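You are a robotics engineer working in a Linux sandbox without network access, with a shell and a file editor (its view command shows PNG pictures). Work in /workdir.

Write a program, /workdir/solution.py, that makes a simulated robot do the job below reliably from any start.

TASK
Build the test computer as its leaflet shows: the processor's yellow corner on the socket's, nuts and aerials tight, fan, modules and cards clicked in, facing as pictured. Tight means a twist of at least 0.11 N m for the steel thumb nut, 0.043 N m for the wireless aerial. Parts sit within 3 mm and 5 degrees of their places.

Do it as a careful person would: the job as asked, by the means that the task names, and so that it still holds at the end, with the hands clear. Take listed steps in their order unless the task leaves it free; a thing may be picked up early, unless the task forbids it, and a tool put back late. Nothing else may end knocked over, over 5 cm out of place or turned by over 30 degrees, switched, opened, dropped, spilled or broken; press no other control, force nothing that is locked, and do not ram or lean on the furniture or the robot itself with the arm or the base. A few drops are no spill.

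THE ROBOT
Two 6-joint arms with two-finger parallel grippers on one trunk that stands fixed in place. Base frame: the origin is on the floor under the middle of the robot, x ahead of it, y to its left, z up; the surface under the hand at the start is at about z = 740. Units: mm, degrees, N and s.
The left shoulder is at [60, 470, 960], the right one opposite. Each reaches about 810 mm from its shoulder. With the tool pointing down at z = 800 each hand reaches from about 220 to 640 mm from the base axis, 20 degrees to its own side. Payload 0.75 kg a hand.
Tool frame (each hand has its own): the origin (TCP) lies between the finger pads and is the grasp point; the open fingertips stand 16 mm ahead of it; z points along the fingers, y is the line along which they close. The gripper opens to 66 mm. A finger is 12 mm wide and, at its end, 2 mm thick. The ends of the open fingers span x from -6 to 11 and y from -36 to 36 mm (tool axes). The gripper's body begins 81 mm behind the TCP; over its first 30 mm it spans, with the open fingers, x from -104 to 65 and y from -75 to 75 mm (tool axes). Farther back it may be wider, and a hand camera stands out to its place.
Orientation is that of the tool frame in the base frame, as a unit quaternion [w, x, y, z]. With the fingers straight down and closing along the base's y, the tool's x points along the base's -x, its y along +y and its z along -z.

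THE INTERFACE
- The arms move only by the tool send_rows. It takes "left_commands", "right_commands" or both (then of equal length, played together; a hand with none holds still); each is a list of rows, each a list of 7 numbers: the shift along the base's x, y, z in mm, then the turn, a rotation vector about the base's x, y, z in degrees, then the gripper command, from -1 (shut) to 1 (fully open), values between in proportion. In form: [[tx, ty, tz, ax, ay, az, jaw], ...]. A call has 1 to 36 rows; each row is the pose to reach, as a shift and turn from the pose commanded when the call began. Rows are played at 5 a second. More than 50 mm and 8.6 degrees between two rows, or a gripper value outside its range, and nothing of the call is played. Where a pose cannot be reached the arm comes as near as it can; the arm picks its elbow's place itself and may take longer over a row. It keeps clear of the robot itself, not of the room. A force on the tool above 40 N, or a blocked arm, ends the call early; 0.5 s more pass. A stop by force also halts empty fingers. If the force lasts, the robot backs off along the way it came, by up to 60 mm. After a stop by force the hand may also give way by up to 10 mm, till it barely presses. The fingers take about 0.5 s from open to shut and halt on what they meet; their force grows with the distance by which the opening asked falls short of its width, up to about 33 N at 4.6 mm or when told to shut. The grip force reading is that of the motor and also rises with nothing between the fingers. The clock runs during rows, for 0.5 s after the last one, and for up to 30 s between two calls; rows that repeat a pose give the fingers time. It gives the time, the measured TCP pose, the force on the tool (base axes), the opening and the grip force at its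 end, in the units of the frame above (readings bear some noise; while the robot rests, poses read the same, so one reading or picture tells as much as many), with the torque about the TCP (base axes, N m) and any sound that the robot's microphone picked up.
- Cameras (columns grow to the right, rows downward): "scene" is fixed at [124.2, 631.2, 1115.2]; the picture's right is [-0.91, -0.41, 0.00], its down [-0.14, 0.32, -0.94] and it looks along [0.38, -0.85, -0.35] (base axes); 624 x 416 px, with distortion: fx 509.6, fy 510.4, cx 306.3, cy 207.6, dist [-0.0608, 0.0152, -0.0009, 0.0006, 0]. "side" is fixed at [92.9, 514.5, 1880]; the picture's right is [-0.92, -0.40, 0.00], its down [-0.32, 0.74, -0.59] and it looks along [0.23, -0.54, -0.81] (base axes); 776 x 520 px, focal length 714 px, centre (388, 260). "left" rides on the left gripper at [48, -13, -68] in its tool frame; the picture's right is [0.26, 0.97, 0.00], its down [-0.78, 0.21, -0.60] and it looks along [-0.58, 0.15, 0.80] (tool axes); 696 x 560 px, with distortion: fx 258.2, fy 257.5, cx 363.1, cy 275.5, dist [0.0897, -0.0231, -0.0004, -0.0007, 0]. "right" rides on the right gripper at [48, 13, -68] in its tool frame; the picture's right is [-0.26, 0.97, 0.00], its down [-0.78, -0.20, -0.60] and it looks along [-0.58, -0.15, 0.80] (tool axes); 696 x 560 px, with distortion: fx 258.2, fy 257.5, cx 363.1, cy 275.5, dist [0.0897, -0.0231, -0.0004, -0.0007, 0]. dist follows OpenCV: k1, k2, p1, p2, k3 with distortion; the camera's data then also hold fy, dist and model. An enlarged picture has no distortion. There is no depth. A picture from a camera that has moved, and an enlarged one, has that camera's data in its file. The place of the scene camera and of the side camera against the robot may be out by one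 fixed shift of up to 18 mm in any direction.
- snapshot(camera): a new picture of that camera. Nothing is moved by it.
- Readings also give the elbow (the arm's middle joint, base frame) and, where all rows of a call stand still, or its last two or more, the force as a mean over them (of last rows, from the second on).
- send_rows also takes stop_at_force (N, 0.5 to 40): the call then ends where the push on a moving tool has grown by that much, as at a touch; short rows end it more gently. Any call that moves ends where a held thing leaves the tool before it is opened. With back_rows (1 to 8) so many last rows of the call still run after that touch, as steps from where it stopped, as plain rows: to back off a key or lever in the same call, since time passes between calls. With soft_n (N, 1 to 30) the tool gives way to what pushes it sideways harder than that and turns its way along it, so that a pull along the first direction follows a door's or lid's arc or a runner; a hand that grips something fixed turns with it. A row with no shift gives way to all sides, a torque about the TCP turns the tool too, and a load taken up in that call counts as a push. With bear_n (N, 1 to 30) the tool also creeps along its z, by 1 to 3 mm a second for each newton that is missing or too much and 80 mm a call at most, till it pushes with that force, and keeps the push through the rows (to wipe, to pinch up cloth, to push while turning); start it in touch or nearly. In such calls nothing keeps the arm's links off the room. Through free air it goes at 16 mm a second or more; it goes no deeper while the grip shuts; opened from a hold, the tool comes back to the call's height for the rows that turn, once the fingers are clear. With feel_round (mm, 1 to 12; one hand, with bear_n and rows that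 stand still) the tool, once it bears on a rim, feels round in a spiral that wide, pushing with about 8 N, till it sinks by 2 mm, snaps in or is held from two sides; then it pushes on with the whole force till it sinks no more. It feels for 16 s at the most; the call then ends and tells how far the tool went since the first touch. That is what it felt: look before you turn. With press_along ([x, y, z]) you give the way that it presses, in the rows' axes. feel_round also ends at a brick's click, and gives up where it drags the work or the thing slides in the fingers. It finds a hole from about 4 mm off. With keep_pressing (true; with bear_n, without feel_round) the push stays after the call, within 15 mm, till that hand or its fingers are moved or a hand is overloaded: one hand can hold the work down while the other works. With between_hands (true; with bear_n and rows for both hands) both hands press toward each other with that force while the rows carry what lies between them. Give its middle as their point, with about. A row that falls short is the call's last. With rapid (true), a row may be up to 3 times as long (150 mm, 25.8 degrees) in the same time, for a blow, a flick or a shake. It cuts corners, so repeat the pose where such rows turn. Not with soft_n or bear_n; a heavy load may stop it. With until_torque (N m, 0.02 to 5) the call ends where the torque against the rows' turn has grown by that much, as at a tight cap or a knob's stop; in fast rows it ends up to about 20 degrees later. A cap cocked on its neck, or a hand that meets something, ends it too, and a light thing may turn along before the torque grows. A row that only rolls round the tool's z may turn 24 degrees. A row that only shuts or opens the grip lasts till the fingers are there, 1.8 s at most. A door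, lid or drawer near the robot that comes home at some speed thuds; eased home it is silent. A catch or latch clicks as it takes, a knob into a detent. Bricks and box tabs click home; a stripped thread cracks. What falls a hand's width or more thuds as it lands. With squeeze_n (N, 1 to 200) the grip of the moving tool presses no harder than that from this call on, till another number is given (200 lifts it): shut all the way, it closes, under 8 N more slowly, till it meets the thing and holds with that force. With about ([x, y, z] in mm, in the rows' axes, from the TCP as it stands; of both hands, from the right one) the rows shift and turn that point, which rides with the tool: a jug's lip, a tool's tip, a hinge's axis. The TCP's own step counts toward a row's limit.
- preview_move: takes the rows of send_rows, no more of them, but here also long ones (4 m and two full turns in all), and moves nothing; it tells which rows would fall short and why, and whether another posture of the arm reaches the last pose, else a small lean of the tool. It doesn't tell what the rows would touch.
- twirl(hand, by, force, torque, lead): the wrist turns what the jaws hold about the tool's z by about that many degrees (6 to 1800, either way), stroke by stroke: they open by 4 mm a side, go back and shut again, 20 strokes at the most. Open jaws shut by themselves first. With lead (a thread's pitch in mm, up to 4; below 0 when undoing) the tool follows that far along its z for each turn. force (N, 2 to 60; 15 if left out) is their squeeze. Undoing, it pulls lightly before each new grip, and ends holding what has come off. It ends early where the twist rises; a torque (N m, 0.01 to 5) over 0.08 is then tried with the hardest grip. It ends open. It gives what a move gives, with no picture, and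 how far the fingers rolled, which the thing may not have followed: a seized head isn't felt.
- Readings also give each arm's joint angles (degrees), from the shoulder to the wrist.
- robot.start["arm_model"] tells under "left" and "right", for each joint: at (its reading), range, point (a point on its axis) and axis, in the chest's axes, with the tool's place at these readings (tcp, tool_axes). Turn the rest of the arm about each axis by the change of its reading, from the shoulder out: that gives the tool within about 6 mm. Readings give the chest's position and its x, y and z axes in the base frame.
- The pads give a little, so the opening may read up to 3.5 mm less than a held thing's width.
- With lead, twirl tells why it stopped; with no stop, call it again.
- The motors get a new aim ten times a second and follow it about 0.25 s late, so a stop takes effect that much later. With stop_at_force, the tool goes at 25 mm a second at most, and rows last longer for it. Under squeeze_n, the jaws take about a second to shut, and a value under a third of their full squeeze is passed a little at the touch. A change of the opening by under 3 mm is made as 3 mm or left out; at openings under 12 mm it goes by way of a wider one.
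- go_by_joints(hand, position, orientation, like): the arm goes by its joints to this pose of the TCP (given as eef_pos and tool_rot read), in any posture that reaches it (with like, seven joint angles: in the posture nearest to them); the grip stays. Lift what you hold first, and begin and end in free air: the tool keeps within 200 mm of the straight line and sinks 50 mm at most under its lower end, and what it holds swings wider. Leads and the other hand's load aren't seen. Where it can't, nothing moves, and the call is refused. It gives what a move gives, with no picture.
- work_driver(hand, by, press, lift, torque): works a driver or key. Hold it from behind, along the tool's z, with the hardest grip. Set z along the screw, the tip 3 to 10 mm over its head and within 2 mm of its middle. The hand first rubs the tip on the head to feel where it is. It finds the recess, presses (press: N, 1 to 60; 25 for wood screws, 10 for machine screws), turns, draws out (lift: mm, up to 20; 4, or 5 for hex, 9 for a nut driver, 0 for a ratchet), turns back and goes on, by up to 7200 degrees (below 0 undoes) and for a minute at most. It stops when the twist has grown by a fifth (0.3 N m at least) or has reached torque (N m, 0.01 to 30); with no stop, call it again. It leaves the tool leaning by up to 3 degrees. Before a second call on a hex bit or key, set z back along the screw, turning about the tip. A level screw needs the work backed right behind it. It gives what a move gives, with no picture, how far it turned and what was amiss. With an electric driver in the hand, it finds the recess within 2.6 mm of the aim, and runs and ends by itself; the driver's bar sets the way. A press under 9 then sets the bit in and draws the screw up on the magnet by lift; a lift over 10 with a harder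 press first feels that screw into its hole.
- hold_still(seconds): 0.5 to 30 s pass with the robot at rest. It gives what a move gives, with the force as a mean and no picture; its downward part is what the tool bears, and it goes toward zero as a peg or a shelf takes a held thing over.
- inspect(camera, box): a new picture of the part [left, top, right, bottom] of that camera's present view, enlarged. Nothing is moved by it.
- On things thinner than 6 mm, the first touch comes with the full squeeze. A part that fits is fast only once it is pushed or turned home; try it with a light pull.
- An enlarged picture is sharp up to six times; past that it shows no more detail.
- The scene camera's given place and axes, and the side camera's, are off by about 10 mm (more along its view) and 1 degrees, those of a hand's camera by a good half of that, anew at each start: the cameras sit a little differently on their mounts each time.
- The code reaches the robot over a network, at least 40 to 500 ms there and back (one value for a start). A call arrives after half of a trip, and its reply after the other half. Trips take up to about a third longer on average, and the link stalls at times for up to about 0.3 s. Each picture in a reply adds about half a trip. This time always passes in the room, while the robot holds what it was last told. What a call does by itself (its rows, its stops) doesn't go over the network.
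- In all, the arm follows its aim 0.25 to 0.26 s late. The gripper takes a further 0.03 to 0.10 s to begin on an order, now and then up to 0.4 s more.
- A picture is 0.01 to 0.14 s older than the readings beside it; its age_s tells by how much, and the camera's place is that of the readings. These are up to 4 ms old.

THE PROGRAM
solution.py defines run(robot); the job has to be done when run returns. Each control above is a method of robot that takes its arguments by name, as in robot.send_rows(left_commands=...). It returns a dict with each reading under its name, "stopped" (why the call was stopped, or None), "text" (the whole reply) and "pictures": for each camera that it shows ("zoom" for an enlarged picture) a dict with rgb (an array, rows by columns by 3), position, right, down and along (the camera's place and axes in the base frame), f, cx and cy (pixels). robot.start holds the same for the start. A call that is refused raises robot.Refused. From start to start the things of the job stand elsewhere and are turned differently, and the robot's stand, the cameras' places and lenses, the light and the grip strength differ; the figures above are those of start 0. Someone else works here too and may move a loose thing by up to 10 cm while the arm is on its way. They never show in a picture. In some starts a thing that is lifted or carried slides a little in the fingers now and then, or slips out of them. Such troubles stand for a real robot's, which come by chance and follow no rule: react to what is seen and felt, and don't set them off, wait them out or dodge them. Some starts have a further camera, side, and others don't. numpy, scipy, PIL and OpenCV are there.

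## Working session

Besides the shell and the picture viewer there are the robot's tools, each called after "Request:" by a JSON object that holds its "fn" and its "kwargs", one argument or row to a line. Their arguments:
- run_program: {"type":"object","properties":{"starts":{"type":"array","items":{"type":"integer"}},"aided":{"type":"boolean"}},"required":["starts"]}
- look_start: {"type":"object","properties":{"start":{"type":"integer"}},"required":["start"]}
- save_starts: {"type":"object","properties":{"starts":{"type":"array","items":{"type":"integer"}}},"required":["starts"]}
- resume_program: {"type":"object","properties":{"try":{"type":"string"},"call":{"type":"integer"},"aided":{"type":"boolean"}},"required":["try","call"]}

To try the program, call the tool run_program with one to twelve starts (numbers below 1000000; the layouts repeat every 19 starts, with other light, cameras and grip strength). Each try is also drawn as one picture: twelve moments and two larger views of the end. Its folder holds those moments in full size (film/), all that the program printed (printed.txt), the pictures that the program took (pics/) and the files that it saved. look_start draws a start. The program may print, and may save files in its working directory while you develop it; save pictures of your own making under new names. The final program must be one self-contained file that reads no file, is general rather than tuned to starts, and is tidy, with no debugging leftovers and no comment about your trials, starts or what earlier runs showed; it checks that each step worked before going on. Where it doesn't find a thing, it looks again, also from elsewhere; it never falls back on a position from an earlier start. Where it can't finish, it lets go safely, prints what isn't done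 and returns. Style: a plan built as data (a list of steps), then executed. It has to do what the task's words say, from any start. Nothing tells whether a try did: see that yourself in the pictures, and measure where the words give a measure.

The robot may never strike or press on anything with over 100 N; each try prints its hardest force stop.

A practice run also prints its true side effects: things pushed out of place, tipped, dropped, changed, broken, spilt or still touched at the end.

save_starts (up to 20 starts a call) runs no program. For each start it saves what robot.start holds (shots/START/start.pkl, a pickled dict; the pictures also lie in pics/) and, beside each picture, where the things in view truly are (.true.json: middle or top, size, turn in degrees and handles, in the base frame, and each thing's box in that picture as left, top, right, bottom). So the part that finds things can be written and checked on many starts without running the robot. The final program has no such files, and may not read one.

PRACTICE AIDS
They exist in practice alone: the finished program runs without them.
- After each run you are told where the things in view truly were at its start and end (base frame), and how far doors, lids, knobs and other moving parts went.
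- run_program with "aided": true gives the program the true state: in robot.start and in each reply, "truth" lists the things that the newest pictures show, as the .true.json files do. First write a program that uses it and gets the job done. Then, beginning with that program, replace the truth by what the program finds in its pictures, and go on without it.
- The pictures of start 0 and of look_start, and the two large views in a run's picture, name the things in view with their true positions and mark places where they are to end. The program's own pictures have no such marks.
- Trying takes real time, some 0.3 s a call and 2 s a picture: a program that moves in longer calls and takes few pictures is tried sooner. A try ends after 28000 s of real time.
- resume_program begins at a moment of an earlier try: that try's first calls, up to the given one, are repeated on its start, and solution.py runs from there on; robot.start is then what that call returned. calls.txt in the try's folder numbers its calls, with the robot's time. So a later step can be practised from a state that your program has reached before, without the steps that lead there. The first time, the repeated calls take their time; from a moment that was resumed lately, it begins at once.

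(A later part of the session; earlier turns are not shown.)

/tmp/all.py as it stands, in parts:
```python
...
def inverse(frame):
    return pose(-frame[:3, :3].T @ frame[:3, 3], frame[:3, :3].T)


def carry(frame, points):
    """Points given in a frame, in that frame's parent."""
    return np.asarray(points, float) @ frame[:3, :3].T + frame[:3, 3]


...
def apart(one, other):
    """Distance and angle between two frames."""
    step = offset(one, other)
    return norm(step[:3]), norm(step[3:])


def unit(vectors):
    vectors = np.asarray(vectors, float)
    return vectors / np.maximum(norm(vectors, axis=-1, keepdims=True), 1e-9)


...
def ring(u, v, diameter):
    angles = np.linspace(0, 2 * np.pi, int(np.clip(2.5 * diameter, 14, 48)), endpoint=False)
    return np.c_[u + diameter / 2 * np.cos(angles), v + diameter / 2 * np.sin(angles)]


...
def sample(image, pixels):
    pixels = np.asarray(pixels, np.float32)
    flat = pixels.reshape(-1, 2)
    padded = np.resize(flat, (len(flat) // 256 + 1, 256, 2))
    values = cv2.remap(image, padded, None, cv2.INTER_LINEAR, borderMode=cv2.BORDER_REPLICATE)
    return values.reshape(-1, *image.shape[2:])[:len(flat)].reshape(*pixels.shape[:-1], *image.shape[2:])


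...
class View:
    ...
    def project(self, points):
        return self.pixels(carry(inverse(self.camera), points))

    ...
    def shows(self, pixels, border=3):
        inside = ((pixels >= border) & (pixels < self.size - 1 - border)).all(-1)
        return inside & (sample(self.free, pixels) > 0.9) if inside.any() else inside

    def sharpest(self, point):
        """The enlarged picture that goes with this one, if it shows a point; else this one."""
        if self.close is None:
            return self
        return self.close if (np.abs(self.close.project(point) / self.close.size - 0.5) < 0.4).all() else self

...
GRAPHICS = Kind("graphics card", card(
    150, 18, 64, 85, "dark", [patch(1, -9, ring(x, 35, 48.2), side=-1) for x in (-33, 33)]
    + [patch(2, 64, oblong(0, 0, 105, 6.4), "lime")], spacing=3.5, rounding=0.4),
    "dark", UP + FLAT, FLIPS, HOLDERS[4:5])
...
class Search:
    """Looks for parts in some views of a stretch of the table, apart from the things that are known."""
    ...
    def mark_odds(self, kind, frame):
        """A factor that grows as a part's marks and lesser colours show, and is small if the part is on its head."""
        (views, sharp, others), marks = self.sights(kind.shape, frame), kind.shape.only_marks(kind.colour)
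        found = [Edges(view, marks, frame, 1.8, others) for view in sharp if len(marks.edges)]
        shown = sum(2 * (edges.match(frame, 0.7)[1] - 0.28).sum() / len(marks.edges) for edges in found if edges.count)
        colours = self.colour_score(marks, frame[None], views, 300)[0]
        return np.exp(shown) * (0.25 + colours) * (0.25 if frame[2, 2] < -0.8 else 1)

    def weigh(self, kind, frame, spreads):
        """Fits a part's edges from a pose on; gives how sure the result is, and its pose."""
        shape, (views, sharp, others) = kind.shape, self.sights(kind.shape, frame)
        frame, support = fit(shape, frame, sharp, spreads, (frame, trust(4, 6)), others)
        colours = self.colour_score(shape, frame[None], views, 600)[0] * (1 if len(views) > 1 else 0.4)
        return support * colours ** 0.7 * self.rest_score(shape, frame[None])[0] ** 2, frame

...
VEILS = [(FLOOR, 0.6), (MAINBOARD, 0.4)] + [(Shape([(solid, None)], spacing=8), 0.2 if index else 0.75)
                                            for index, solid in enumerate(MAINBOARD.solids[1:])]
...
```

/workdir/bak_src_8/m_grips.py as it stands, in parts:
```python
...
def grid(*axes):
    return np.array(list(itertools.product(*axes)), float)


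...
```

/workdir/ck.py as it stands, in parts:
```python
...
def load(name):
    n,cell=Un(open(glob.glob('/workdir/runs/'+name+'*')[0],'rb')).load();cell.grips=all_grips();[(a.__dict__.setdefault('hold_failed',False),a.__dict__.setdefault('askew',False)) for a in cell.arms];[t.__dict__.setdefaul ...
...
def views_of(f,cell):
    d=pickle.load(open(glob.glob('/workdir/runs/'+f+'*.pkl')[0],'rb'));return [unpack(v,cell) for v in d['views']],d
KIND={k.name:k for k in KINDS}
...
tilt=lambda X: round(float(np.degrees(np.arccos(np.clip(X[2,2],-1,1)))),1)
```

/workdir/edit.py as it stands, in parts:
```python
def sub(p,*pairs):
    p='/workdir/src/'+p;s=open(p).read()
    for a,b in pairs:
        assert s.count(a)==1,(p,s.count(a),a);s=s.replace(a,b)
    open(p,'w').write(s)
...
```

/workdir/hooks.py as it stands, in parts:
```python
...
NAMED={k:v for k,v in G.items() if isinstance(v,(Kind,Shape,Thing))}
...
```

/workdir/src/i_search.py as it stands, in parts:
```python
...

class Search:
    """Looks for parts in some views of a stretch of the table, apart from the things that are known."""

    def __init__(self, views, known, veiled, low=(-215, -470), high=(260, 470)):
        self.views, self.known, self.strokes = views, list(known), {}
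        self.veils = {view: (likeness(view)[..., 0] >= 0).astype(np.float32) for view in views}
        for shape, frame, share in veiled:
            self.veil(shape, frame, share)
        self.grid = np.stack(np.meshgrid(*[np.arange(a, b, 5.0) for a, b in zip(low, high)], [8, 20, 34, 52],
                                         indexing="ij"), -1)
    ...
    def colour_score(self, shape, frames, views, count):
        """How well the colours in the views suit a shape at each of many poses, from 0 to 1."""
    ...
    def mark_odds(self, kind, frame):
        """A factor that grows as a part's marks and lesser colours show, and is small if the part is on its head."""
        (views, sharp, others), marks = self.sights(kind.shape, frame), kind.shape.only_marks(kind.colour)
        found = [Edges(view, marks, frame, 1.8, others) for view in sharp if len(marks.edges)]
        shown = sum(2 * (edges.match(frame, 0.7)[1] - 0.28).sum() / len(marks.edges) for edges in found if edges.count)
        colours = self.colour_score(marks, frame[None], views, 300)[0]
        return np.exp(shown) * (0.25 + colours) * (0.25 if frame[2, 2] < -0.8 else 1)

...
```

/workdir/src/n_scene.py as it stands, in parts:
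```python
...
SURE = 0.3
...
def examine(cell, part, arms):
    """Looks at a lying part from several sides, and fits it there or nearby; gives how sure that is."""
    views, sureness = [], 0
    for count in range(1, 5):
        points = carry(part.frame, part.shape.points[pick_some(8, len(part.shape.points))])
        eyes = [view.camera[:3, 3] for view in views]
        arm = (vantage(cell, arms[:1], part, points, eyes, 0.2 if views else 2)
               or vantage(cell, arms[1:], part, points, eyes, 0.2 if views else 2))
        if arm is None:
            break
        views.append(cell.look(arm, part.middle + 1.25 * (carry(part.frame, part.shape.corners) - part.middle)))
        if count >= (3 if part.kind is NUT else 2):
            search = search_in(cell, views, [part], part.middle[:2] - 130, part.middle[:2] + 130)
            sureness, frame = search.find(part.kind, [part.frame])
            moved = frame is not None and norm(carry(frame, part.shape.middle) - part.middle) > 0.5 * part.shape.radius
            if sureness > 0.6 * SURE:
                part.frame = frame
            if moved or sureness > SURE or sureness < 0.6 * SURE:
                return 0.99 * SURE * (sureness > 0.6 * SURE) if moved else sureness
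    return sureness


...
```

View /tmp/a.png

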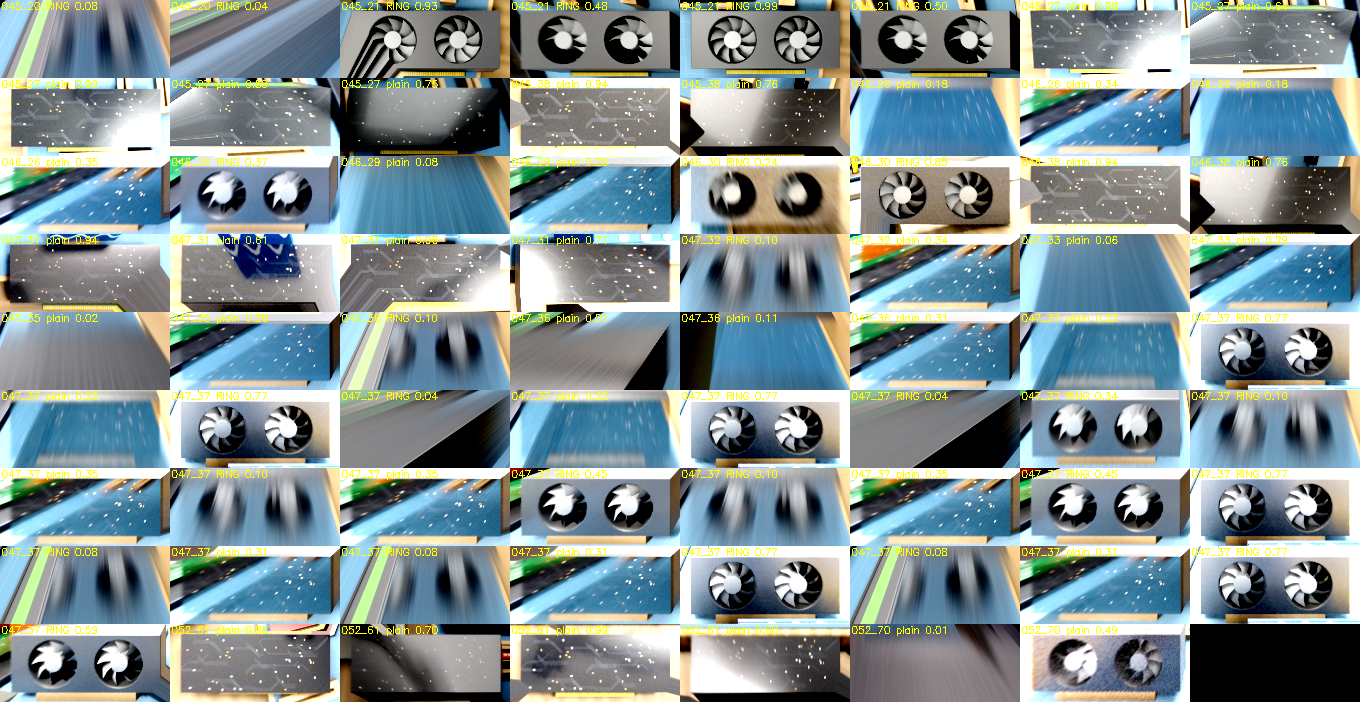

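```bash
cd /workdir; cat > t_.py <<'E'
from ck import *
F=pickle.load(open('/tmp/facing_files.pkl','rb'))
cell=load('052_start70/ck_5644')
name=sys.argv[1];kind=KIND[name]
for f in [f for f in F[name] if 'find' in f]:
    vs,d=views_of(f[5:-4],cell);X=d['found'];c=carry(X,kind.shape.middle)
    if 'known' not in d: continue
    known=[(NAMED[a],b) for a,b in d['known'] if a]
    S=Search(vs,known,[(a,np.eye(4),b) for a,b in VEILS],c[:2]-10,c[:2]+10)
    tw=[S.weigh(kind,X@t,(1.5,1,.7,.5)) for t in kind.twins]
    q=np.array([t[0] for t in tw]);m=np.array([S.mark_odds(kind,t[1]) for t in tw]);s=q*m
    print(f[5:-4],len(vs),tilt(X),'hint %.0f'%apart(X,d['hint'])[1],q,m,'ratio %.1f'%(s[0]/s[1:].max()))
E
(./py t_.py processor > /tmp/p1 2>&1 & ./py t_.py 'sound card' > /tmp/p2 2>&1 & ./py t_.py 'graphics card' > /tmp/p3 2>&1; wait); cat /tmp/p1; echo; cat /tmp/p2; echo; cat /tmp/p3; nproc
```

```text
033_start0/dbg/0068_find 2 11.8 hint 90 [0.28 0.32 0.27 0.28] [0.74 3.06 0.43 0.6 ] ratio 0.2
033_start0/dbg/0084_find 2 0.3 hint 91 [0.7  0.56 0.55 0.55] [7.75 0.95 1.12 0.71] ratio 8.8
033_start9/dbg/0068_find 2 0.3 hint 91 [0.54 0.46 0.46 0.45] [2.84 0.8  0.82 0.45] ratio 4.1
037_start0/dbg/0077_find 2 13.4 hint 14 [0.34 0.27 0.28 0.28] [4.82 0.4  0.78 0.51] ratio 7.7
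037_start0/dbg/0222_find 2 0.8 hint 1 [0.55 0.45 0.46 0.45] [6.09 0.45 0.38 0.41] ratio 16.7
037_start0/dbg/0283_find 2 0.3 hint 3 [0.66 0.52 0.53 0.51] [7.36 0.52 0.6  0.4 ] ratio 15.5
037_start3/dbg/0068_find 2 0.5 hint 0 [0.58 0.49 0.5  0.48] [2.86 0.8  0.9  0.5 ] ratio 3.7
040_start13/dbg/0073_find 2 0.4 hint 0 [0.69 0.53 0.54 0.53] [9.68 0.89 1.21 0.83] ratio 10.1
040_start13/dbg/0114_find 2 0.3 hint 0 [0.66 0.51 0.51 0.52] [6.22 0.41 0.63 0.73] ratio 10.8
040_start4/dbg/0075_find 2 0.2 hint 0 [0.69 0.54 0.54 0.53] [8.5  0.99 1.33 0.86] ratio 8.1
041_start42/dbg/0084_find 2 0.3 hint 1 [0.67 0.53 0.54 0.53] [7.43 0.9  1.13 0.79] ratio 8.2
041_start53/dbg/0069_find 2 0.5 hint 1 [0.69 0.53 0.55 0.53] [8.22 0.86 1.23 0.86] ratio 8.4
044_start22/dbg/0134_find 2 0.2 hint 1 [0.68 0.53 0.52 0.53] [7.69 0.74 1.05 0.81] ratio 9.5
044_start25/dbg/0087_find 2 0.8 hint 1 [0.74 0.58 0.59 0.57] [9.9  0.91 1.21 0.78] ratio 10.4
044_start28/dbg/0075_find 2 0.3 hint 0 [0.68 0.53 0.53 0.52] [10.25  1.02  1.33  0.83] ratio 9.8
044_start43/dbg/0071_find 2 0.3 hint 1 [0.69 0.54 0.54 0.53] [9.95 1.19 1.28 0.7 ] ratio 9.9
045_start20/dbg/0074_find 2 0.4 hint 0 [0.7  0.54 0.56 0.53] [9.69 0.92 1.28 0.89] ratio 9.5
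045_start21/dbg/0086_find 2 0.3 hint 0 [0.69 0.54 0.55 0.53] [9.19 0.99 1.32 0.82] ratio 8.8
045_start27/dbg/0071_find 2 0.5 hint 0 [0.69 0.53 0.55 0.53] [9.63 0.89 1.25 0.86] ratio 9.7
045_start38/dbg/0078_find 2 0.2 hint 1 [0.71 0.55 0.55 0.55] [8.26 0.79 1.3  0.98] ratio 8.1
046_start26/dbg/0085_find 2 0.3 hint 0 [0.7  0.54 0.55 0.56] [7.79 0.65 1.09 1.14] ratio 8.7
046_start29/dbg/0069_find 2 0.4 hint 0 [0.69 0.53 0.54 0.52] [9.51 0.9  1.27 0.85] ratio 9.5
046_start30/dbg/0069_find 2 0.5 hint 0 [0.68 0.54 0.55 0.53] [8.68 0.88 1.24 0.88] ratio 8.7
046_start38/dbg/0078_find 2 0.2 hint 0 [0.7  0.54 0.55 0.55] [6.29 0.85 1.44 0.85] ratio 5.6
047_start31/dbg/0087_find 2 0.3 hint 1 [0.68 0.53 0.53 0.54] [6.22 0.89 1.47 0.97] ratio 5.5
047_start32/dbg/0079_find 2 0.5 hint 1 [0.68 0.53 0.54 0.53] [9.4  0.89 1.21 0.9 ] ratio 9.8
047_start32/dbg/0101_find 2 0.2 hint 1 [0.68 0.53 0.53 0.54] [7.55 0.42 0.76 0.6 ] ratio 12.9
047_start32/dbg/0107_find 2 0.2 hint 0 [0.66 0.52 0.52 0.53] [5.24 0.46 0.6  0.59] ratio 11.2
047_start33/dbg/0116_find 2 0.4 hint 0 [0.69 0.54 0.54 0.54] [7.   0.63 1.03 1.08] ratio 8.3
047_start35/dbg/0071_find 2 0.3 hint 0 [0.69 0.54 0.55 0.53] [8.23 0.92 1.16 0.72] ratio 8.9
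047_start36/dbg/0074_find 2 0.2 hint 0 [0.69 0.54 0.55 0.53] [5.76 0.82 0.9  0.68] ratio 8.1
047_start37/dbg/0080_find 2 0.4 hint 1 [0.68 0.53 0.53 0.53] [6.96 0.76 1.33 0.91] ratio 6.7
052_start61/dbg/0127_find 2 0.3 hint 1 [0.7  0.55 0.56 0.54] [8.29 0.97 1.24 0.82] ratio 8.4
052_start70/dbg/0088_find 2 0.6 hint 1 [0.71 0.54 0.55 0.55] [9.25 0.7  1.25 0.99] ratio 9.5
052_start70/dbg/0112_find 2 0.7 hint 1 [0.66 0.51 0.52 0.52] [9.42 0.81 0.98 1.01] ratio 11.9

037_start0/dbg/1407_find 2 0.1 hint 0 [0.61 0.39 0.39 0.26] [12.27  0.07  0.07  0.43] ratio 66.0
037_start0/dbg/1463_find 2 107.1 hint 180 [0.39 0.34 0.34 0.37] [0.97 0.53 0.36 0.54] ratio 1.9
037_start0/dbg/1546_find 2 3.6 hint 4 [0.43 0.33 0.33 0.31] [6.21 0.07 0.07 1.04] ratio 8.2
037_start0/dbg/1554_find 2 3.6 hint 0 [0.42 0.31 0.31 0.29] [7.96 0.06 0.06 0.81] ratio 14.2
037_start0/dbg/1558_find 3 3.7 hint 0 [0.45 0.34 0.34 0.3 ] [20.07  0.07  0.07  1.15] ratio 26.4
037_start3/dbg/1070_find 2 0.1 hint 0 [0.69 0.51 0.51 0.37] [11.84  0.07  0.07  0.35] ratio 64.3
038_start0/dbg/0396_find 2 0.3 hint 0 [0.61 0.4  0.4  0.26] [9.72 0.06 0.06 0.47] ratio 47.6
038_start3/dbg/0401_find 2 0.1 hint 0 [0.69 0.51 0.51 0.37] [11.7   0.07  0.07  0.34] ratio 64.2
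040_start13/dbg/0985_find 2 0.1 hint 0 [0.68 0.49 0.49 0.35] [10.3   0.07  0.07  0.33] ratio 61.2
040_start4/dbg/0927_find 2 0.5 hint 1 [0.67 0.49 0.49 0.34] [12.83  0.07  0.07  0.33] ratio 77.3
041_start42/dbg/1462_find 2 0.2 hint 0 [0.66 0.51 0.51 0.35] [10.1   0.07  0.07  0.4 ] ratio 48.6
041_start53/dbg/1645_find 2 0.3 hint 0 [0.67 0.52 0.52 0.36] [10.35  0.07  0.07  0.37] ratio 51.8
043_start42/dbg/0452_find 2 0.3 hint 0 [0.69 0.51 0.51 0.37] [10.51  0.08  0.08  0.4 ] ratio 48.0
043_start53/dbg/0807_find 2 0.5 hint 0 [0.63 0.45 0.46 0.34] [10.45  0.07  0.07  0.55] ratio 34.8
044_start22/dbg/1033_find 2 0.3 hint 0 [0.7  0.52 0.52 0.39] [6.34 0.07 0.07 0.52] ratio 22.1
044_start25/dbg/0934_find 2 0.4 hint 2 [0.66 0.48 0.48 0.32] [12.03  0.07  0.07  0.35] ratio 68.9
044_start28/dbg/0721_find 2 0.1 hint 0 [0.6  0.44 0.44 0.38] [8.63 0.06 0.06 0.59] ratio 23.4
044_start43/dbg/0985_find 2 0.6 hint 1 [0.6  0.4  0.4  0.31] [12.32  0.07  0.07  0.5 ] ratio 48.3
045_start21/dbg/1073_find 2 0.4 hint 1 [0.62 0.47 0.47 0.37] [9.66 0.07 0.07 0.53] ratio 30.4
045_start27/dbg/1385_find 2 0.3 hint 0 [0.67 0.49 0.49 0.34] [12.3   0.07  0.07  0.36] ratio 67.6
045_start38/dbg/0929_find 2 0.1 hint 0 [0.61 0.42 0.42 0.28] [10.88  0.07  0.07  0.44] ratio 54.2
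046_start26/dbg/1176_find 2 0.1 hint 0 [0.65 0.47 0.47 0.33] [11.01  0.07  0.07  0.29] ratio 73.1
046_start29/dbg/0963_find 2 0.2 hint 0 [0.67 0.51 0.51 0.36] [9.95 0.07 0.07 0.34] ratio 54.4
046_start30/dbg/1105_find 2 0.3 hint 0 [0.66 0.5  0.5  0.35] [8.72 0.07 0.07 0.36] ratio 45.0
046_start38/dbg/0938_find 2 0.2 hint 0 [0.59 0.39 0.39 0.25] [9.71 0.06 0.06 0.45] ratio 50.3
047_start31/dbg/1076_find 2 0.6 hint 1 [0.65 0.46 0.46 0.35] [12.68  0.07  0.07  0.47] ratio 50.2
047_start32/dbg/2020_find 2 0.1 hint 0 [0.69 0.5  0.5  0.36] [11.05  0.07  0.07  0.34] ratio 62.3
047_start33/dbg/1216_find 2 0.1 hint 1 [0.66 0.49 0.49 0.34] [11.    0.07  0.07  0.31] ratio 67.4
047_start35/dbg/1050_find 2 0.1 hint 0 [0.68 0.52 0.52 0.37] [11.17  0.07  0.07  0.36] ratio 58.2
047_start36/dbg/1016_find 2 0.1 hint 0 [0.62 0.46 0.46 0.39] [8.58 0.07 0.07 0.62] ratio 22.1
047_start37/dbg/0936_find 2 0.1 hint 0 [0.62 0.45 0.44 0.4 ] [8.75 0.07 0.07 0.62] ratio 22.0
052_start61/dbg/1350_find 2 0.5 hint 1 [0.64 0.44 0.44 0.34] [11.4   0.07  0.07  0.46] ratio 46.2
052_start70/dbg/5701_find 2 0.2 hint 0 [0.67 0.47 0.47 0.32] [11.38  0.07  0.07  0.31] ratio 75.3

037_start0/dbg/1345_find 2 78.3 hint 3 [0.54 0.24 0.42 0.32] [1.25 0.15 0.24 0.79] ratio 2.6
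037_start3/dbg/1026_find 2 0.2 hint 180 [0.31 0.16 0.19 0.27] [2.57 0.05 0.1  1.18] ratio 2.5
038_start0/dbg/0296_find 2 79.0 hint 3 [0.58 0.27 0.45 0.37] [1.54 0.16 0.25 0.99] ratio 2.4
038_start0/dbg/0315_find 2 77.9 hint 1 [0.58 0.28 0.49 0.35] [1.86 0.15 0.25 1.16] ratio 2.7
038_start3/dbg/0360_find 2 0.3 hint 180 [0.38 0.22 0.24 0.34] [1.69 0.05 0.06 1.38] ratio 1.4
040_start13/dbg/0916_find 2 0.1 hint 1 [0.36 0.22 0.24 0.34] [2.77 0.06 0.09 1.61] ratio 1.8
040_start4/dbg/0630_find 2 72.4 hint 179 [0.34 0.17 0.19 0.19] [1.04 0.18 0.26 0.73] ratio 2.6
040_start4/dbg/0841_find 2 89.7 hint 0 [0.53 0.23 0.43 0.31] [1.17 0.14 0.23 0.7 ] ratio 2.8
041_start42/dbg/0582_find 2 71.3 hint 5 [0.43 0.2  0.39 0.17] [0.94 0.17 0.28 0.56] ratio 3.7
041_start42/dbg/1283_find 2 88.3 hint 2 [0.57 0.25 0.46 0.32] [1.17 0.14 0.23 0.7 ] ratio 2.9
041_start42/dbg/1301_find 2 88.5 hint 2 [0.4  0.16 0.26 0.24] [1.14 0.15 0.23 0.72] ratio 2.6
041_start53/dbg/1564_find 2 90.1 hint 0 [0.4  0.19 0.35 0.23] [0.94 0.27 0.43 0.59] ratio 2.5
043_start42/dbg/0144_find 2 70.0 hint 5 [0.43 0.18 0.38 0.18] [0.93 0.17 0.3  0.54] ratio 3.5
043_start42/dbg/0391_find 2 89.5 hint 0 [0.57 0.25 0.46 0.34] [1.15 0.15 0.24 0.71] ratio 2.8
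043_start53/dbg/0745_find 2 90.1 hint 0 [0.62 0.29 0.52 0.36] [1.06 0.24 0.37 0.7 ] ratio 2.6
044_start22/dbg/0986_find 2 0.3 hint 0 [0.31 0.17 0.21 0.26] [1.59 0.05 0.06 1.19] ratio 1.6
044_start22/dbg/0990_find 3 0.2 hint 180 [0.34 0.24 0.25 0.34] [1.56 0.09 0.05 2.76] ratio 0.6
044_start25/dbg/0868_find 2 89.8 hint 1 [0.58 0.27 0.47 0.35] [1.18 0.17 0.28 0.72] ratio 2.7
044_start28/dbg/0657_find 2 76.8 hint 1 [0.43 0.21 0.37 0.26] [0.91 0.18 0.31 0.54] ratio 2.9
044_start43/dbg/0440_find 2 89.9 hint 179 [0.45 0.43 0.51 0.39] [1.07 1.09 3.69 0.31] ratio 0.3
044_start43/dbg/0926_find 2 90.1 hint 180 [0.53 0.43 0.45 0.5 ] [2.3  0.33 0.8  0.88] ratio 2.7
045_start20/dbg/0067_find 2 0.1 hint 0 [0.48 0.29 0.29 0.51] [2.52 0.06 0.07 2.09] ratio 1.2
045_start21/dbg/0079_find 2 103.8 hint 0 [0.34 0.26 0.24 0.36] [2.83 0.32 0.94 1.01] ratio 2.7
045_start21/dbg/1011_find 2 102.9 hint 3 [0.32 0.26 0.22 0.36] [3.71 0.28 0.96 1.11] ratio 3.0
045_start27/dbg/1313_find 2 85.0 hint 51 [0.25 0.13 0.32 0.15] [0.97 0.26 0.41 0.64] ratio 1.9
045_start27/dbg/1316_find 3 77.3 hint 8 [0.54 0.23 0.39 0.32] [1.13 0.21 0.43 0.55] ratio 3.4
045_start38/dbg/0872_find 2 77.8 hint 1 [0.56 0.25 0.44 0.33] [1.27 0.15 0.25 0.76] ratio 2.8
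046_start26/dbg/1130_find 2 0.1 hint 0 [0.3  0.14 0.18 0.24] [1.76 0.04 0.06 1.19] ratio 1.8
046_start26/dbg/1133_find 3 0.2 hint 0 [0.32 0.2  0.22 0.29] [3.21 0.04 0.08 1.76] ratio 2.0
046_start29/dbg/0927_find 2 0.2 hint 0 [0.32 0.2  0.22 0.29] [1.71 0.05 0.06 1.51] ratio 1.3
046_start30/dbg/1047_find 2 10.0 hint 1 [0.48 0.45 0.27 0.55] [2.83 0.07 0.15 1.27] ratio 1.9
046_start38/dbg/0869_find 2 78.1 hint 2 [0.57 0.25 0.45 0.34] [1.2  0.16 0.26 0.74] ratio 2.8
047_start31/dbg/0072_find 2 89.1 hint 179 [0.52 0.25 0.43 0.32] [1.09 0.2  0.31 0.73] ratio 2.4
047_start31/dbg/1013_find 2 90.2 hint 1 [0.56 0.28 0.52 0.32] [0.66 0.25 0.42 0.42] ratio 1.7
047_start32/dbg/1946_find 2 0.0 hint 0 [0.33 0.2  0.23 0.3 ] [2.09 0.05 0.08 1.25] ratio 1.9
047_start33/dbg/1173_find 2 0.3 hint 1 [0.34 0.21 0.23 0.3 ] [1.88 0.05 0.06 1.51] ratio 1.4
047_start35/dbg/1002_find 2 0.3 hint 0 [0.34 0.21 0.24 0.3 ] [1.6  0.05 0.06 1.3 ] ratio 1.4
047_start36/dbg/0068_find 2 0.1 hint 0 [0.51 0.31 0.32 0.51] [3.17 0.06 0.09 2.14] ratio 1.5
047_start36/dbg/0973_find 2 0.2 hint 0 [0.37 0.19 0.22 0.33] [1.71 0.05 0.06 1.46] ratio 1.3
047_start37/dbg/0860_find 2 0.2 hint 0 [0.25 0.19 0.16 0.28] [1.9  0.06 0.09 1.27] ratio 1.3
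047_start37/dbg/0864_find 3 0.1 hint 0 [0.28 0.2  0.18 0.31] [2.93 0.06 0.09 1.95] ratio 1.4
047_start37/dbg/0867_find 4 0.1 hint 0 [0.28 0.2  0.18 0.3 ] [5.11 0.06 0.11 2.66] ratio 1.7
047_start37/dbg/0872_find 2 0.0 hint 0 [0.26 0.15 0.17 0.23] [2.79 0.05 0.1  1.43] ratio 2.2
047_start37/dbg/0875_find 3 0.0 hint 0 [0.25 0.18 0.18 0.25] [5.42 0.05 0.14 1.93] ratio 2.8
047_start37/dbg/0879_find 4 0.0 hint 0 [0.27 0.22 0.19 0.3 ] [9.05 0.06 0.18 2.59] ratio 3.1
047_start37/dbg/0885_find 2 0.2 hint 0 [0.27 0.15 0.17 0.24] [2.17 0.05 0.09 1.29] ratio 1.9
047_start37/dbg/0889_find 3 0.1 hint 0 [0.28 0.21 0.19 0.31] [3.94 0.06 0.12 1.66] ratio 2.2
047_start37/dbg/0892_find 4 0.1 hint 0 [0.26 0.21 0.18 0.29] [7.43 0.06 0.16 2.  ] ratio 3.3
052_start61/dbg/0898_find 2 72.1 hint 4 [0.46 0.24 0.38 0.19] [0.88 0.17 0.29 0.52] ratio 3.7
052_start61/dbg/1279_find 2 88.8 hint 1 [0.53 0.23 0.42 0.31] [1.15 0.14 0.23 0.73] ratio 2.7
052_start70/dbg/5649_find 2 0.1 hint 180 [0.47 0.28 0.33 0.41] [1.79 0.07 0.07 1.95] ratio 1.1
2
```

```bash
cd /workdir; cat src/m_grips.py | head -90; cat > t_.py <<'E'
from ck import *
F=pickle.load(open('/tmp/facing_files.pkl','rb'))
cell=load('052_start70/ck_5644')
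def feat(v,X,side):
    sh=grid(range(-6,7,2),[0],range(-6,7,2))
    out=[]
    rad=np.array([2,5,16,19,22])
    P=np.array([[np.insert(ring(x,35,40)[::2]*0+(ring(0,0,40)[::2]*r/20+[x,35]),1,9*side,axis=1) for r in rad] for x in(-33,33)])
    px=v.project(carry(X,P+sh[:,None,None,None]))
    g=np.log(sample(v.smooth,px).mean(-1)+8)
    ok=v.shows(px[len(sh)//2]).mean()
    c=g[:,:,:2].mean((2,3))-g[:,:,2:].mean((2,3))
    return c.min(1).max(),c.mean(1).max(),ok
rows=[]
for f in [f for f in F['graphics card'] if 'find' in f]:
    vs,d=views_of(f[5:-4],cell);X=d['found'];c=carry(X,GRAPHICS.shape.middle)
    t=f[5:-4]
    for v in vs:
        s=v.sharpest(c);e=unit(carry(inverse(X),s.camera[:3,3])-GRAPHICS.shape.middle)
        side=int(np.sign(e[1]))
        a=feat(s,X,side)
        t+=f" | {'RING ' if side<0 else 'plain'} e{abs(e[1]):.2f} {a[0]:5.2f} {a[1]:5.2f} ok{a[2]:.1f}"
    print(t)
E
time ./py t_.py
```

```text
from l_survey import *


# ---------------------------------------------------------------- ways to hold the parts

LIFT = 20       # how far a part is first lifted

# Points of a finger's pad, and how much each counts for a grip.
PAD = np.array([(x, 0, z) for z in (15.7, 14, 11, 7, 3) for x in (-1, 2, 5, 8)], float)
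PAD_WEIGHTS = np.repeat([3, 3, 2, 1, 1], 4) / 40


def needed_room(balls):
    """How far each ball of a hand has to stay from things, in its tool frame."""
    return 0.3 + 0.04 * (TIP - balls[:, 2])


class Grips:
    """The ways to hold a kind of part: the tool's pose in the part's frame, the width, and how poor each grip is.

    Daring grips come in finer steps, may be shallower, and make do with so much less room and reach.
    """

    def __init__(self, kind, pinches, alike, weight, centre, daring=0):
        self.kind, self.weight, self.centre, self.daring = kind, weight, np.array(centre, float), daring
        self.alike = np.array([pose(rotation=rz(angle)) for angle in range(0, 360, alike)])
        rows = [row for pinch in pinches for row in self._pinches(*pinch)]
        self.frames, self.widths, self.flaws, self.pushes = (np.array(column) for column in zip(*rows))

    def _pinches(self, solid, axis, spots, depths, flaw, pushes):
        """Grips across an axis of a solid, the fingertips so deep past each spot; pushes: how far off its middle."""
        shape, middle, half = self.kind.shape, solid[:3], solid[3:6]
        closing, width = np.eye(3)[axis], 2 * half[axis]
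        face = np.where(closing, 99, half if not solid[6] else [3.6, 3.6, half[2]])
        balls = hand_balls(0, width + 6)
        balls, tips = balls[balls[:, 2] < -12], grid((-1.4, 8.4), (-width / 2 - 1, width / 2 + 1), (TIP,))
        depths, angles = ((*depths, min(depths) - 2), range(0, 360, 4)) if self.daring else (depths, range(0, 360, 10))
        for spot, depth, angle, side in itertools.product(spots, depths, angles, (-1, 1)):
            along = turn(angle * closing) @ np.roll(closing, 1)
            axes = np.stack([np.cross(side * closing, along), side * closing, along], 1)
            frame = pose(np.insert(spot, axis, middle[axis]), axes) @ pose((-3.5, 0, depth - TIP))
            pad = carry(frame, PAD)
            cover = PAD_WEIGHTS * (np.abs(pad - middle) < face + 0.3).all(1)
            if cover.sum() < (0.3 if min(face) > 3.2 else 0.15):
                continue
            touch = cover @ pad / cover.sum()
            if (depth_in(shape.solids, carry(frame, balls[:, :3])) < balls[:, 3] + 1).any():
                continue
            if depth_in(shape.solids, carry(frame, tips)).min() < 0.4:
                continue
            lever = norm(np.cross(touch - self.centre, closing))
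            shown = norm(np.cross(shape.corners - shape.middle, axes @ unit([-3, 0, 5])), axis=1).max() / shape.radius
            poor = flaw + 3 * (1 - cover.sum()) ** 2 + 0.06 * self.weight * lever + 10 * max(0.45 - shown, 0)
            yield frame, width, poor, abs(touch[0]) <= pushes and along[2] < 0.2

    def only(self, some):
        fewer = copy.copy(self)
        fewer.frames, fewer.widths, fewer.flaws, fewer.pushes = (
            column[some] for column in (self.frames, self.widths, self.flaws, self.pushes))
        return fewer

    def with_taken(self, frame, width):
        """These grips and, last, one that is already taken and cannot be chosen anew."""
        nearest = np.argmin(norm((self.frames - frame)[:, :3] * [30, 30, 30, 1], axis=(1, 2)))
        more = self.only(np.r_[:len(self.frames), nearest])
        more.frames[-1], more.widths[-1], more.flaws[-1] = frame, width, np.inf
        return more

    def shun(self, frame):
        """Makes the grips that are like one that has failed cost more."""
        unlike = norm((self.alike[:, None] @ self.frames - frame)[..., :3, :] * [15, 15, 15, 1], axis=(2, 3)).min(0)
        self.flaws = self.flaws + 4 * np.exp(-(unlike / 9) ** 2)

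    def taken(self, some):
        return np.broadcast_to(np.isinf(self.flaws), some.shape)[some]


def card_pinches(kind, alike, weight, places, *others):
    body, top = kind.shape.solids[0], kind.shape.high[2]
    faces = (body, 1, grid(places, (top - 10, top - 20)), (6,), 0, max(0.3 * body[3], 10))
    return [faces, *others], alike, weight, body[:3]


def body_of(kind):
    return kind.shape.solids[0]


# For each kind: where it can be pinched, the turn after which it is alike, its weight, and the middle of that.
PINCHES = {
    PROCESSOR: ([(body_of(PROCESSOR), axis, [(0, 4)], (-2.5, -1.6, -0.7, 0.2, 1.1), 0, 99) for axis in (0, 1)],
037_start0/dbg/1345_find | plain e0.94  0.08  0.11 ok1.0 | plain e0.77  0.04  0.05 ok1.0
037_start3/dbg/1026_find | RING  e0.12  0.55  0.60 ok1.0 | plain e0.32  0.11  0.24 ok1.0
038_start0/dbg/0296_find | plain e0.96  0.12  0.13 ok1.0 | plain e0.74  0.03  0.05 ok1.0
038_start0/dbg/0315_find | plain e0.96  0.02  0.05 ok1.0 | plain e0.75  0.10  0.10 ok1.0
038_start3/dbg/0360_find | plain e0.04 -0.01 -0.01 ok1.0 | plain e0.29  0.16  0.27 ok1.0
040_start13/dbg/0916_find | RING  e0.10  0.47  0.48 ok1.0 | plain e0.20  0.11  0.17 ok1.0
040_start4/dbg/0630_find | plain e0.93 -0.02  0.00 ok0.9 | plain e0.24  0.03  0.04 ok1.0
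040_start4/dbg/0841_find | plain e1.00  0.01  0.01 ok1.0 | plain e0.59 -0.04  0.03 ok1.0
041_start42/dbg/0582_find | plain e0.86  0.05  0.09 ok1.0 | plain e0.70  0.05  0.10 ok1.0
041_start42/dbg/1283_find | plain e0.99  0.09  0.10 ok1.0 | plain e0.65  0.12  0.13 ok1.0
041_start42/dbg/1301_find | plain e0.99  0.06  0.13 ok1.0 | plain e0.64  0.01  0.06 ok1.0
041_start53/dbg/1564_find | plain e0.98  0.00  0.02 ok1.0 | plain e0.68  0.07  0.09 ok1.0
043_start42/dbg/0144_find | plain e0.86  0.05  0.08 ok1.0 | plain e0.71  0.05  0.11 ok1.0
043_start42/dbg/0391_find | plain e1.00 -0.01  0.00 ok1.0 | plain e0.59 -0.04  0.02 ok1.0
043_start53/dbg/0745_find | plain e0.99  0.04  0.06 ok0.9 | plain e0.52  0.08  0.09 ok1.0
044_start22/dbg/0986_find | plain e0.20  0.02  0.03 ok1.0 | plain e0.36  0.00  0.19 ok1.0
044_start22/dbg/0990_find | RING  e0.20  0.02  0.03 ok1.0 | RING  e0.35  0.00  0.19 ok1.0 | plain e0.77  0.82  0.85 ok1.0
044_start25/dbg/0868_find | plain e0.98  0.04  0.05 ok1.0 | plain e0.65  0.07  0.11 ok1.0
044_start28/dbg/0657_find | plain e0.94  0.03  0.07 ok1.0 | plain e0.70  0.07  0.13 ok1.0
044_start43/dbg/0440_find | RING  e0.92  0.83  0.91 ok1.0 | RING  e0.46  1.52  1.53 ok1.0
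044_start43/dbg/0926_find | RING  e1.00  0.66  0.73 ok0.7 | RING  e0.51  1.47  1.50 ok1.0
045_start20/dbg/0067_find | RING  e0.08  0.06  0.21 ok0.7 | RING  e0.04 -0.02  0.07 ok1.0
045_start21/dbg/0079_find | RING  e0.93  0.83  0.86 ok0.9 | RING  e0.48  1.36  1.40 ok1.0
045_start21/dbg/1011_find | RING  e0.99  0.78  0.82 ok1.0 | RING  e0.50  1.37  1.40 ok1.0
045_start27/dbg/1313_find | plain e0.98  0.07  0.11 ok1.0 | plain e0.64  0.05  0.10 ok0.9
045_start27/dbg/1316_find | plain e0.99  0.07  0.10 ok1.0 | plain e0.59  0.06  0.11 ok0.9 | plain e0.75  0.13  0.15 ok1.0
045_start38/dbg/0872_find | plain e0.94  0.10  0.11 ok1.0 | plain e0.76  0.03  0.05 ok1.0
046_start26/dbg/1130_find | plain e0.18  0.02  0.05 ok1.0 | plain e0.34  0.02  0.19 ok1.0
046_start26/dbg/1133_find | plain e0.18  0.02  0.05 ok1.0 | plain e0.35 -0.00  0.19 ok1.0 | RING  e0.37  1.05  1.06 ok1.0
046_start29/dbg/0927_find | plain e0.08  0.01  0.02 ok1.0 | plain e0.29  0.11  0.20 ok1.0
046_start30/dbg/1047_find | RING  e0.24  1.16  1.18 ok1.0 | RING  e0.85  0.93  0.95 ok1.0
046_start38/dbg/0869_find | plain e0.94  0.06  0.10 ok1.0 | plain e0.76  0.03  0.04 ok1.0
047_start31/dbg/0072_find | plain e0.94  0.09  0.12 ok1.0 | plain e0.61 -0.01  0.03 ok1.0
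047_start31/dbg/1013_find | plain e0.96  0.06  0.09 ok1.0 | plain e0.71  0.02  0.10 ok1.0
047_start32/dbg/1946_find | RING  e0.10  0.46  0.47 ok1.0 | plain e0.34  0.00  0.20 ok1.0
047_start33/dbg/1173_find | plain e0.06  0.00  0.00 ok1.0 | plain e0.29  0.09  0.24 ok1.0
047_start35/dbg/1002_find | plain e0.02 -0.01 -0.00 ok1.0 | plain e0.28  0.10  0.21 ok1.0
047_start36/dbg/0068_find | RING  e0.10  0.13  0.29 ok0.8 | plain e0.01  0.03  0.16 ok1.0
047_start36/dbg/0973_find | plain e0.11  0.02  0.10 ok0.9 | plain e0.31  0.08  0.19 ok1.0
047_start37/dbg/0860_find | plain e0.22  0.01  0.01 ok1.0 | RING  e0.77  0.74  0.89 ok1.0
047_start37/dbg/0864_find | plain e0.22  0.01  0.01 ok1.0 | RING  e0.77  0.75  0.89 ok1.0 | RING  e0.04  0.02  0.17 ok1.0
047_start37/dbg/0867_find | plain e0.22  0.00  0.01 ok1.0 | RING  e0.77  0.75  0.89 ok1.0 | RING  e0.04  0.01  0.19 ok1.0 | RING  e0.34  0.84  0.88 ok1.0
047_start37/dbg/0872_find | RING  e0.10  0.50  0.51 ok1.0 | plain e0.35  0.08  0.20 ok1.0
047_start37/dbg/0875_find | RING  e0.10  0.50  0.51 ok1.0 | plain e0.35  0.07  0.20 ok1.0 | RING  e0.45  1.23  1.25 ok1.0
047_start37/dbg/0879_find | RING  e0.10  0.50  0.52 ok1.0 | plain e0.35  0.07  0.20 ok1.0 | RING  e0.45  1.23  1.26 ok1.0 | RING  e0.77  0.76  0.89 ok1.0
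047_start37/dbg/0885_find | RING  e0.08  0.14  0.26 ok0.8 | plain e0.31  0.06  0.23 ok1.0
047_start37/dbg/0889_find | RING  e0.08  0.14  0.27 ok0.8 | plain e0.31  0.06  0.23 ok1.0 | RING  e0.77  0.79  0.91 ok1.0
047_start37/dbg/0892_find | RING  e0.08  0.14  0.27 ok0.8 | plain e0.31  0.06  0.23 ok1.0 | RING  e0.77  0.78  0.91 ok1.0 | RING  e0.59  1.28  1.29 ok1.0
052_start61/dbg/0898_find | plain e0.86  0.07  0.10 ok1.0 | plain e0.70  0.10  0.11 ok1.0
052_start61/dbg/1279_find | plain e0.99  0.03  0.06 ok1.0 | plain e0.60 -0.04  0.04 ok1.0
052_start70/dbg/5649_find | plain e0.01  0.04  0.10 ok0.8 | plain e0.49  0.74  0.78 ok1.0
real	0m2.949s
user	0m2.638s
sys	0m0.181s
```

```bash
cd /workdir; cat edit.py tt.py; cat > /tmp/e.py <<'E'
from edit import *
sub('i_search.py',('''class Search:
''','''def fan_odds(views, frame):
    """Log odds that the graphics card at a pose faces the right way: a fan's hub is brighter than its blades."""
    circles = np.array([[ring(0, 0, 2) * radius + (x, 35) for radius in (2, 5, 16, 19, 22)] for x in (-33, 33)])
    probes, odds = circles + grid(range(-6, 7, 2), range(-6, 7, 2))[:, None, None, None], 0
    for view in views:
        view = view.sharpest(carry(frame, GRAPHICS.shape.middle))
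        side = unit(carry(inverse(frame), view.camera[:3, 3]) - GRAPHICS.shape.middle)[1]
        pixels = view.project(carry(frame, np.insert(probes, 1, 9 * np.sign(side), axis=-1)))
        shade = np.log(sample(view.smooth, pixels).mean(-1) + 8).mean(-1)
        contrast = (shade[..., :2].mean(-1) - shade[..., 2:].mean(-1)).min(1).max()
        clarity = np.clip(5 * abs(side) - 0.6, 0, 1) * view.shows(pixels).mean() ** 2
        odds -= np.sign(side) * clarity * np.clip(8 * (contrast - 0.33), -1.5, 4)
    return odds


class Search:
'''),('''        colours = self.colour_score(marks, frame[None], views, 300)[0]
''','''        shown += fan_odds(views, frame) if kind is GRAPHICS else 0
        colours = self.colour_score(marks, frame[None], views, 300)[0]
'''))
sub('n_scene.py',('''            if sureness > 0.6 * SURE:
                part.frame = frame
''','''            if sureness > 0.6 * SURE:
                part.frame = frame
                if part.kind is GRAPHICS and fan_odds(views, frame) < 1.2:
                    sureness = min(sureness, 0.99 * SURE)
'''))
E
cp /tmp/e.py e_.py; ./py e_.py; cat > t_.py <<'E'
from ck import *
F=pickle.load(open('/tmp/facing_files.pkl','rb'))
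cell=load('052_start70/ck_5644')
name='graphics card';kind=KIND[name]
for f in [f for f in F[name] if 'find' in f][int(sys.argv[1])::2]:
    vs,d=views_of(f[5:-4],cell);X=d['found'];c=carry(X,kind.shape.middle)
    if 'known' not in d: continue
    known=[(NAMED[a],b) for a,b in d['known'] if a]
    S=Search(vs,known,[(a,np.eye(4),b) for a,b in VEILS],c[:2]-10,c[:2]+10)
    tw=[S.weigh(kind,X@t,(1.5,1,.7,.5)) for t in kind.twins]
    q=np.array([t[0] for t in tw]);m=np.array([S.mark_odds(kind,t[1]) for t in tw]);s=q*m
    print(f[5:-4],len(vs),tilt(X),'hint %.0f'%apart(X,d['hint'])[1],q,'odds %.1f'%fan_odds(vs,X),'ratios',s[0]/s[1:])
E
(./py t_.py 0 > /tmp/p1 2>&1 & ./py t_.py 1 > /tmp/p2 2>&1 ; wait); sort /tmp/p1 /tmp/p2
```

```text
def sub(p,*pairs):
    p='/workdir/src/'+p;s=open(p).read()
    for a,b in pairs:
        assert s.count(a)==1,(p,s.count(a),a);s=s.replace(a,b)
    open(p,'w').write(s)
def between(p,a,b,new):
    "replace from the start of a up to (not including) b; b None = end"
    p='/workdir/src/'+p;s=open(p).read();assert s.count(a)==1,(s.count(a),a);i=s.index(a);j=s.index(b,i+1) if b else len(s)
    open(p,'w').write(s[:i]+new+s[j:])
import sys,re,glob
for run in sys.argv[1:]:
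  for f in sorted(glob.glob(f'runs/{run}*/log.txt')):
    cur=None;out=[]
    for l in open(f):
        if 'STEP' in l: st=l.split()[2];cur=None
        m=re.search(r'stroke (\w+) spare (\d+) len (\d+) tilt ([\d.]+)',l)
        if m: cur=[f'{st}:{m[1][0]} {m[3]}deg t{float(m[4]):.0f} '];out.append(cur)
        elif cur is not None:
            if re.search(r'\]   shut',l): cur.append('.')
            m=re.search(r'>> send_rows.*stopped in row (\d+).*(torque|force)',l)
            if m: cur[-1]=f'[{m[1]}{"F"*(m[2]=="force")}]'
            if 'crack' in l: cur.append('CRACK')
    print(f[5:-8],' | '.join(''.join(c) for c in out))
037_start0/dbg/1345_find 2 78.3 hint 3 [0.54 0.24 0.42 0.32] odds 3.0 ratios [7469.12    6.7  1051.47]
037_start3/dbg/1026_find 2 0.2 hint 180 [0.31 0.16 0.19 0.27] odds 1.5 ratios [2031.61   38.43   50.03]
038_start0/dbg/0296_find 2 79.0 hint 3 [0.58 0.27 0.45 0.37] odds 3.0 ratios [8549.63    8.    988.1 ]
038_start0/dbg/0315_find 2 77.9 hint 1 [0.58 0.28 0.49 0.35] odds 3.0 ratios [10211.88     8.94  1065.49]
038_start3/dbg/0360_find 2 0.3 hint 180 [0.38 0.22 0.24 0.34] odds 1.1 ratios [616.01  39.4   13.66]
040_start13/dbg/0916_find 2 0.1 hint 1 [0.36 0.22 0.24 0.34] odds 0.6 ratios [267.13  43.06   5.83]
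040_start4/dbg/0630_find 2 72.4 hint 179 [0.34 0.17 0.19 0.19] odds 2.2 ratios [1054.52    7.12  210.85]
040_start4/dbg/0841_find 2 89.7 hint 0 [0.53 0.23 0.43 0.31] odds 3.0 ratios [7520.84    6.26 1113.66]
041_start42/dbg/0582_find 2 71.3 hint 5 [0.43 0.2  0.39 0.17] odds 3.0 ratios [4852.65    3.72 1715.74]
041_start42/dbg/1283_find 2 88.3 hint 2 [0.57 0.25 0.46 0.32] odds 2.9 ratios [5895.03    6.14  909.47]
041_start42/dbg/1301_find 2 88.5 hint 2 [0.4  0.16 0.26 0.24] odds 3.0 ratios [7415.53    7.47 1023.97]
041_start53/dbg/1564_find 2 90.1 hint 0 [0.4  0.19 0.35 0.23] odds 3.0 ratios [2748.06    2.5  1007.88]
043_start42/dbg/0144_find 2 70.0 hint 5 [0.43 0.18 0.38 0.18] odds 3.0 ratios [5101.99    3.52 1695.76]
043_start42/dbg/0391_find 2 89.5 hint 0 [0.57 0.25 0.46 0.34] odds 3.0 ratios [7259.64    6.06 1098.85]
043_start53/dbg/0745_find 2 90.1 hint 0 [0.62 0.29 0.52 0.36] odds 2.7 ratios [2175.58    3.37  606.29]
044_start22/dbg/0986_find 2 0.3 hint 0 [0.31 0.17 0.21 0.26] odds 2.1 ratios [4244.78   35.98  105.11]
044_start22/dbg/0990_find 3 0.2 hint 180 [0.34 0.24 0.25 0.34] odds -6.0 ratios [ 0.  46.2  0. ]
044_start25/dbg/0868_find 2 89.8 hint 1 [0.58 0.27 0.47 0.35] odds 3.0 ratios [6058.45    5.31 1085.82]
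044_start28/dbg/0657_find 2 76.8 hint 1 [0.43 0.21 0.37 0.26] odds 3.0 ratios [3937.93    3.41 1106.68]
044_start43/dbg/0440_find 2 89.9 hint 179 [0.45 0.43 0.51 0.39] odds 7.9 ratios [ 7622771.49        0.26 28741918.9 ]
044_start43/dbg/0926_find 2 90.1 hint 180 [0.53 0.43 0.45 0.5 ] odds 5.2 ratios [273908.14      3.42  88727.76]
045_start20/dbg/0067_find 2 0.1 hint 0 [0.48 0.29 0.29 0.51] odds 0.0 ratios [67.4  57.58  1.16]
045_start21/dbg/0079_find 2 103.8 hint 0 [0.34 0.26 0.24 0.36] odds 7.5 ratios [39486310.21        4.2   9052369.49]
045_start21/dbg/1011_find 2 102.9 hint 3 [0.32 0.26 0.22 0.36] odds 7.9 ratios [1.20e+08 5.90e+00 2.21e+07]
045_start27/dbg/1313_find 2 85.0 hint 51 [0.25 0.13 0.32 0.15] odds 2.8 ratios [2101.21    1.89  715.44]
045_start27/dbg/1316_find 3 77.3 hint 8 [0.54 0.23 0.39 0.32] odds 4.3 ratios [68244.45     3.61 18799.44]
045_start38/dbg/0872_find 2 77.8 hint 1 [0.56 0.25 0.44 0.33] odds 3.0 ratios [7533.05    6.44 1127.05]
046_start26/dbg/1130_find 2 0.1 hint 0 [0.3  0.14 0.18 0.24] odds 1.9 ratios [4327.78   43.74   88.63]
046_start26/dbg/1133_find 3 0.2 hint 0 [0.32 0.2  0.22 0.29] odds 6.0 ratios [18903592.18       56.98   300103.35]
046_start29/dbg/0927_find 2 0.2 hint 0 [0.32 0.2  0.22 0.29] odds 1.3 ratios [738.01  39.57  17.24]
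046_start30/dbg/1047_find 2 10.0 hint 1 [0.48 0.45 0.27 0.55] odds 6.3 ratios [16419127.24       27.64   639438.32]
046_start38/dbg/0869_find 2 78.1 hint 2 [0.57 0.25 0.45 0.34] odds 3.0 ratios [7049.46    5.92 1118.42]
047_start31/dbg/0072_find 2 89.1 hint 179 [0.52 0.25 0.43 0.32] odds 3.0 ratios [4226.64    4.34  879.71]
047_start31/dbg/1013_find 2 90.2 hint 1 [0.56 0.28 0.52 0.32] odds 2.9 ratios [1815.19    1.71  968.14]
047_start32/dbg/1946_find 2 0.0 hint 0 [0.33 0.2  0.23 0.3 ] odds 1.5 ratios [1352.45   35.42   37.51]
047_start33/dbg/1173_find 2 0.3 hint 1 [0.34 0.21 0.23 0.3 ] odds 1.3 ratios [850.4   42.78  18.69]
047_start35/dbg/1002_find 2 0.3 hint 0 [0.34 0.21 0.24 0.3 ] odds 1.2 ratios [533.52  35.96  14.37]
047_start36/dbg/0068_find 2 0.1 hint 0 [0.51 0.31 0.32 0.51] odds 0.0 ratios [83.64 54.04  1.49]
047_start36/dbg/0973_find 2 0.2 hint 0 [0.37 0.19 0.22 0.33] odds 1.5 ratios [1126.2    44.52   24.31]
047_start37/dbg/0860_find 2 0.2 hint 0 [0.25 0.19 0.16 0.28] odds 4.2 ratios [215413.97     31.5    6390.89]
047_start37/dbg/0864_find 3 0.1 hint 0 [0.28 0.2  0.18 0.31] odds 4.2 ratios [351852.46     49.37   6441.74]
047_start37/dbg/0867_find 4 0.1 hint 0 [0.28 0.2  0.18 0.3 ] odds 8.2 ratios [1.68e+09 6.45e+01 2.10e+07]
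047_start37/dbg/0872_find 2 0.0 hint 0 [0.26 0.15 0.17 0.23] odds 1.5 ratios [1963.36   43.09   44.09]
047_start37/dbg/0875_find 3 0.0 hint 0 [0.25 0.18 0.18 0.25] odds 5.5 ratios [8797367.64      54.66  167362.7 ]
047_start37/dbg/0879_find 4 0.0 hint 0 [0.27 0.22 0.19 0.3 ] odds 9.2 ratios [1.84e+10 6.70e+01 2.92e+08]
047_start37/dbg/0885_find 2 0.2 hint 0 [0.27 0.15 0.17 0.24] odds 1.4 ratios [1371.99   36.83   32.25]
047_start37/dbg/0889_find 3 0.1 hint 0 [0.28 0.21 0.19 0.31] odds 5.2 ratios [3786355.59      45.86   78740.19]
047_start37/dbg/0892_find 4 0.1 hint 0 [0.26 0.21 0.18 0.29] odds 9.3 ratios [2.04e+10 6.23e+01 4.09e+08]
052_start61/dbg/0898_find 2 72.1 hint 4 [0.46 0.24 0.38 0.19] odds 3.0 ratios [4078.83    3.68 1673.54]
052_start61/dbg/1279_find 2 88.8 hint 1 [0.53 0.23 0.42 0.31] odds 3.0 ratios [7251.82    6.29 1073.59]
052_start70/dbg/5649_find 2 0.1 hint 180 [0.47 0.28 0.33 0.41] odds -3.2 ratios [ 0.07 41.22  0.  ]
```

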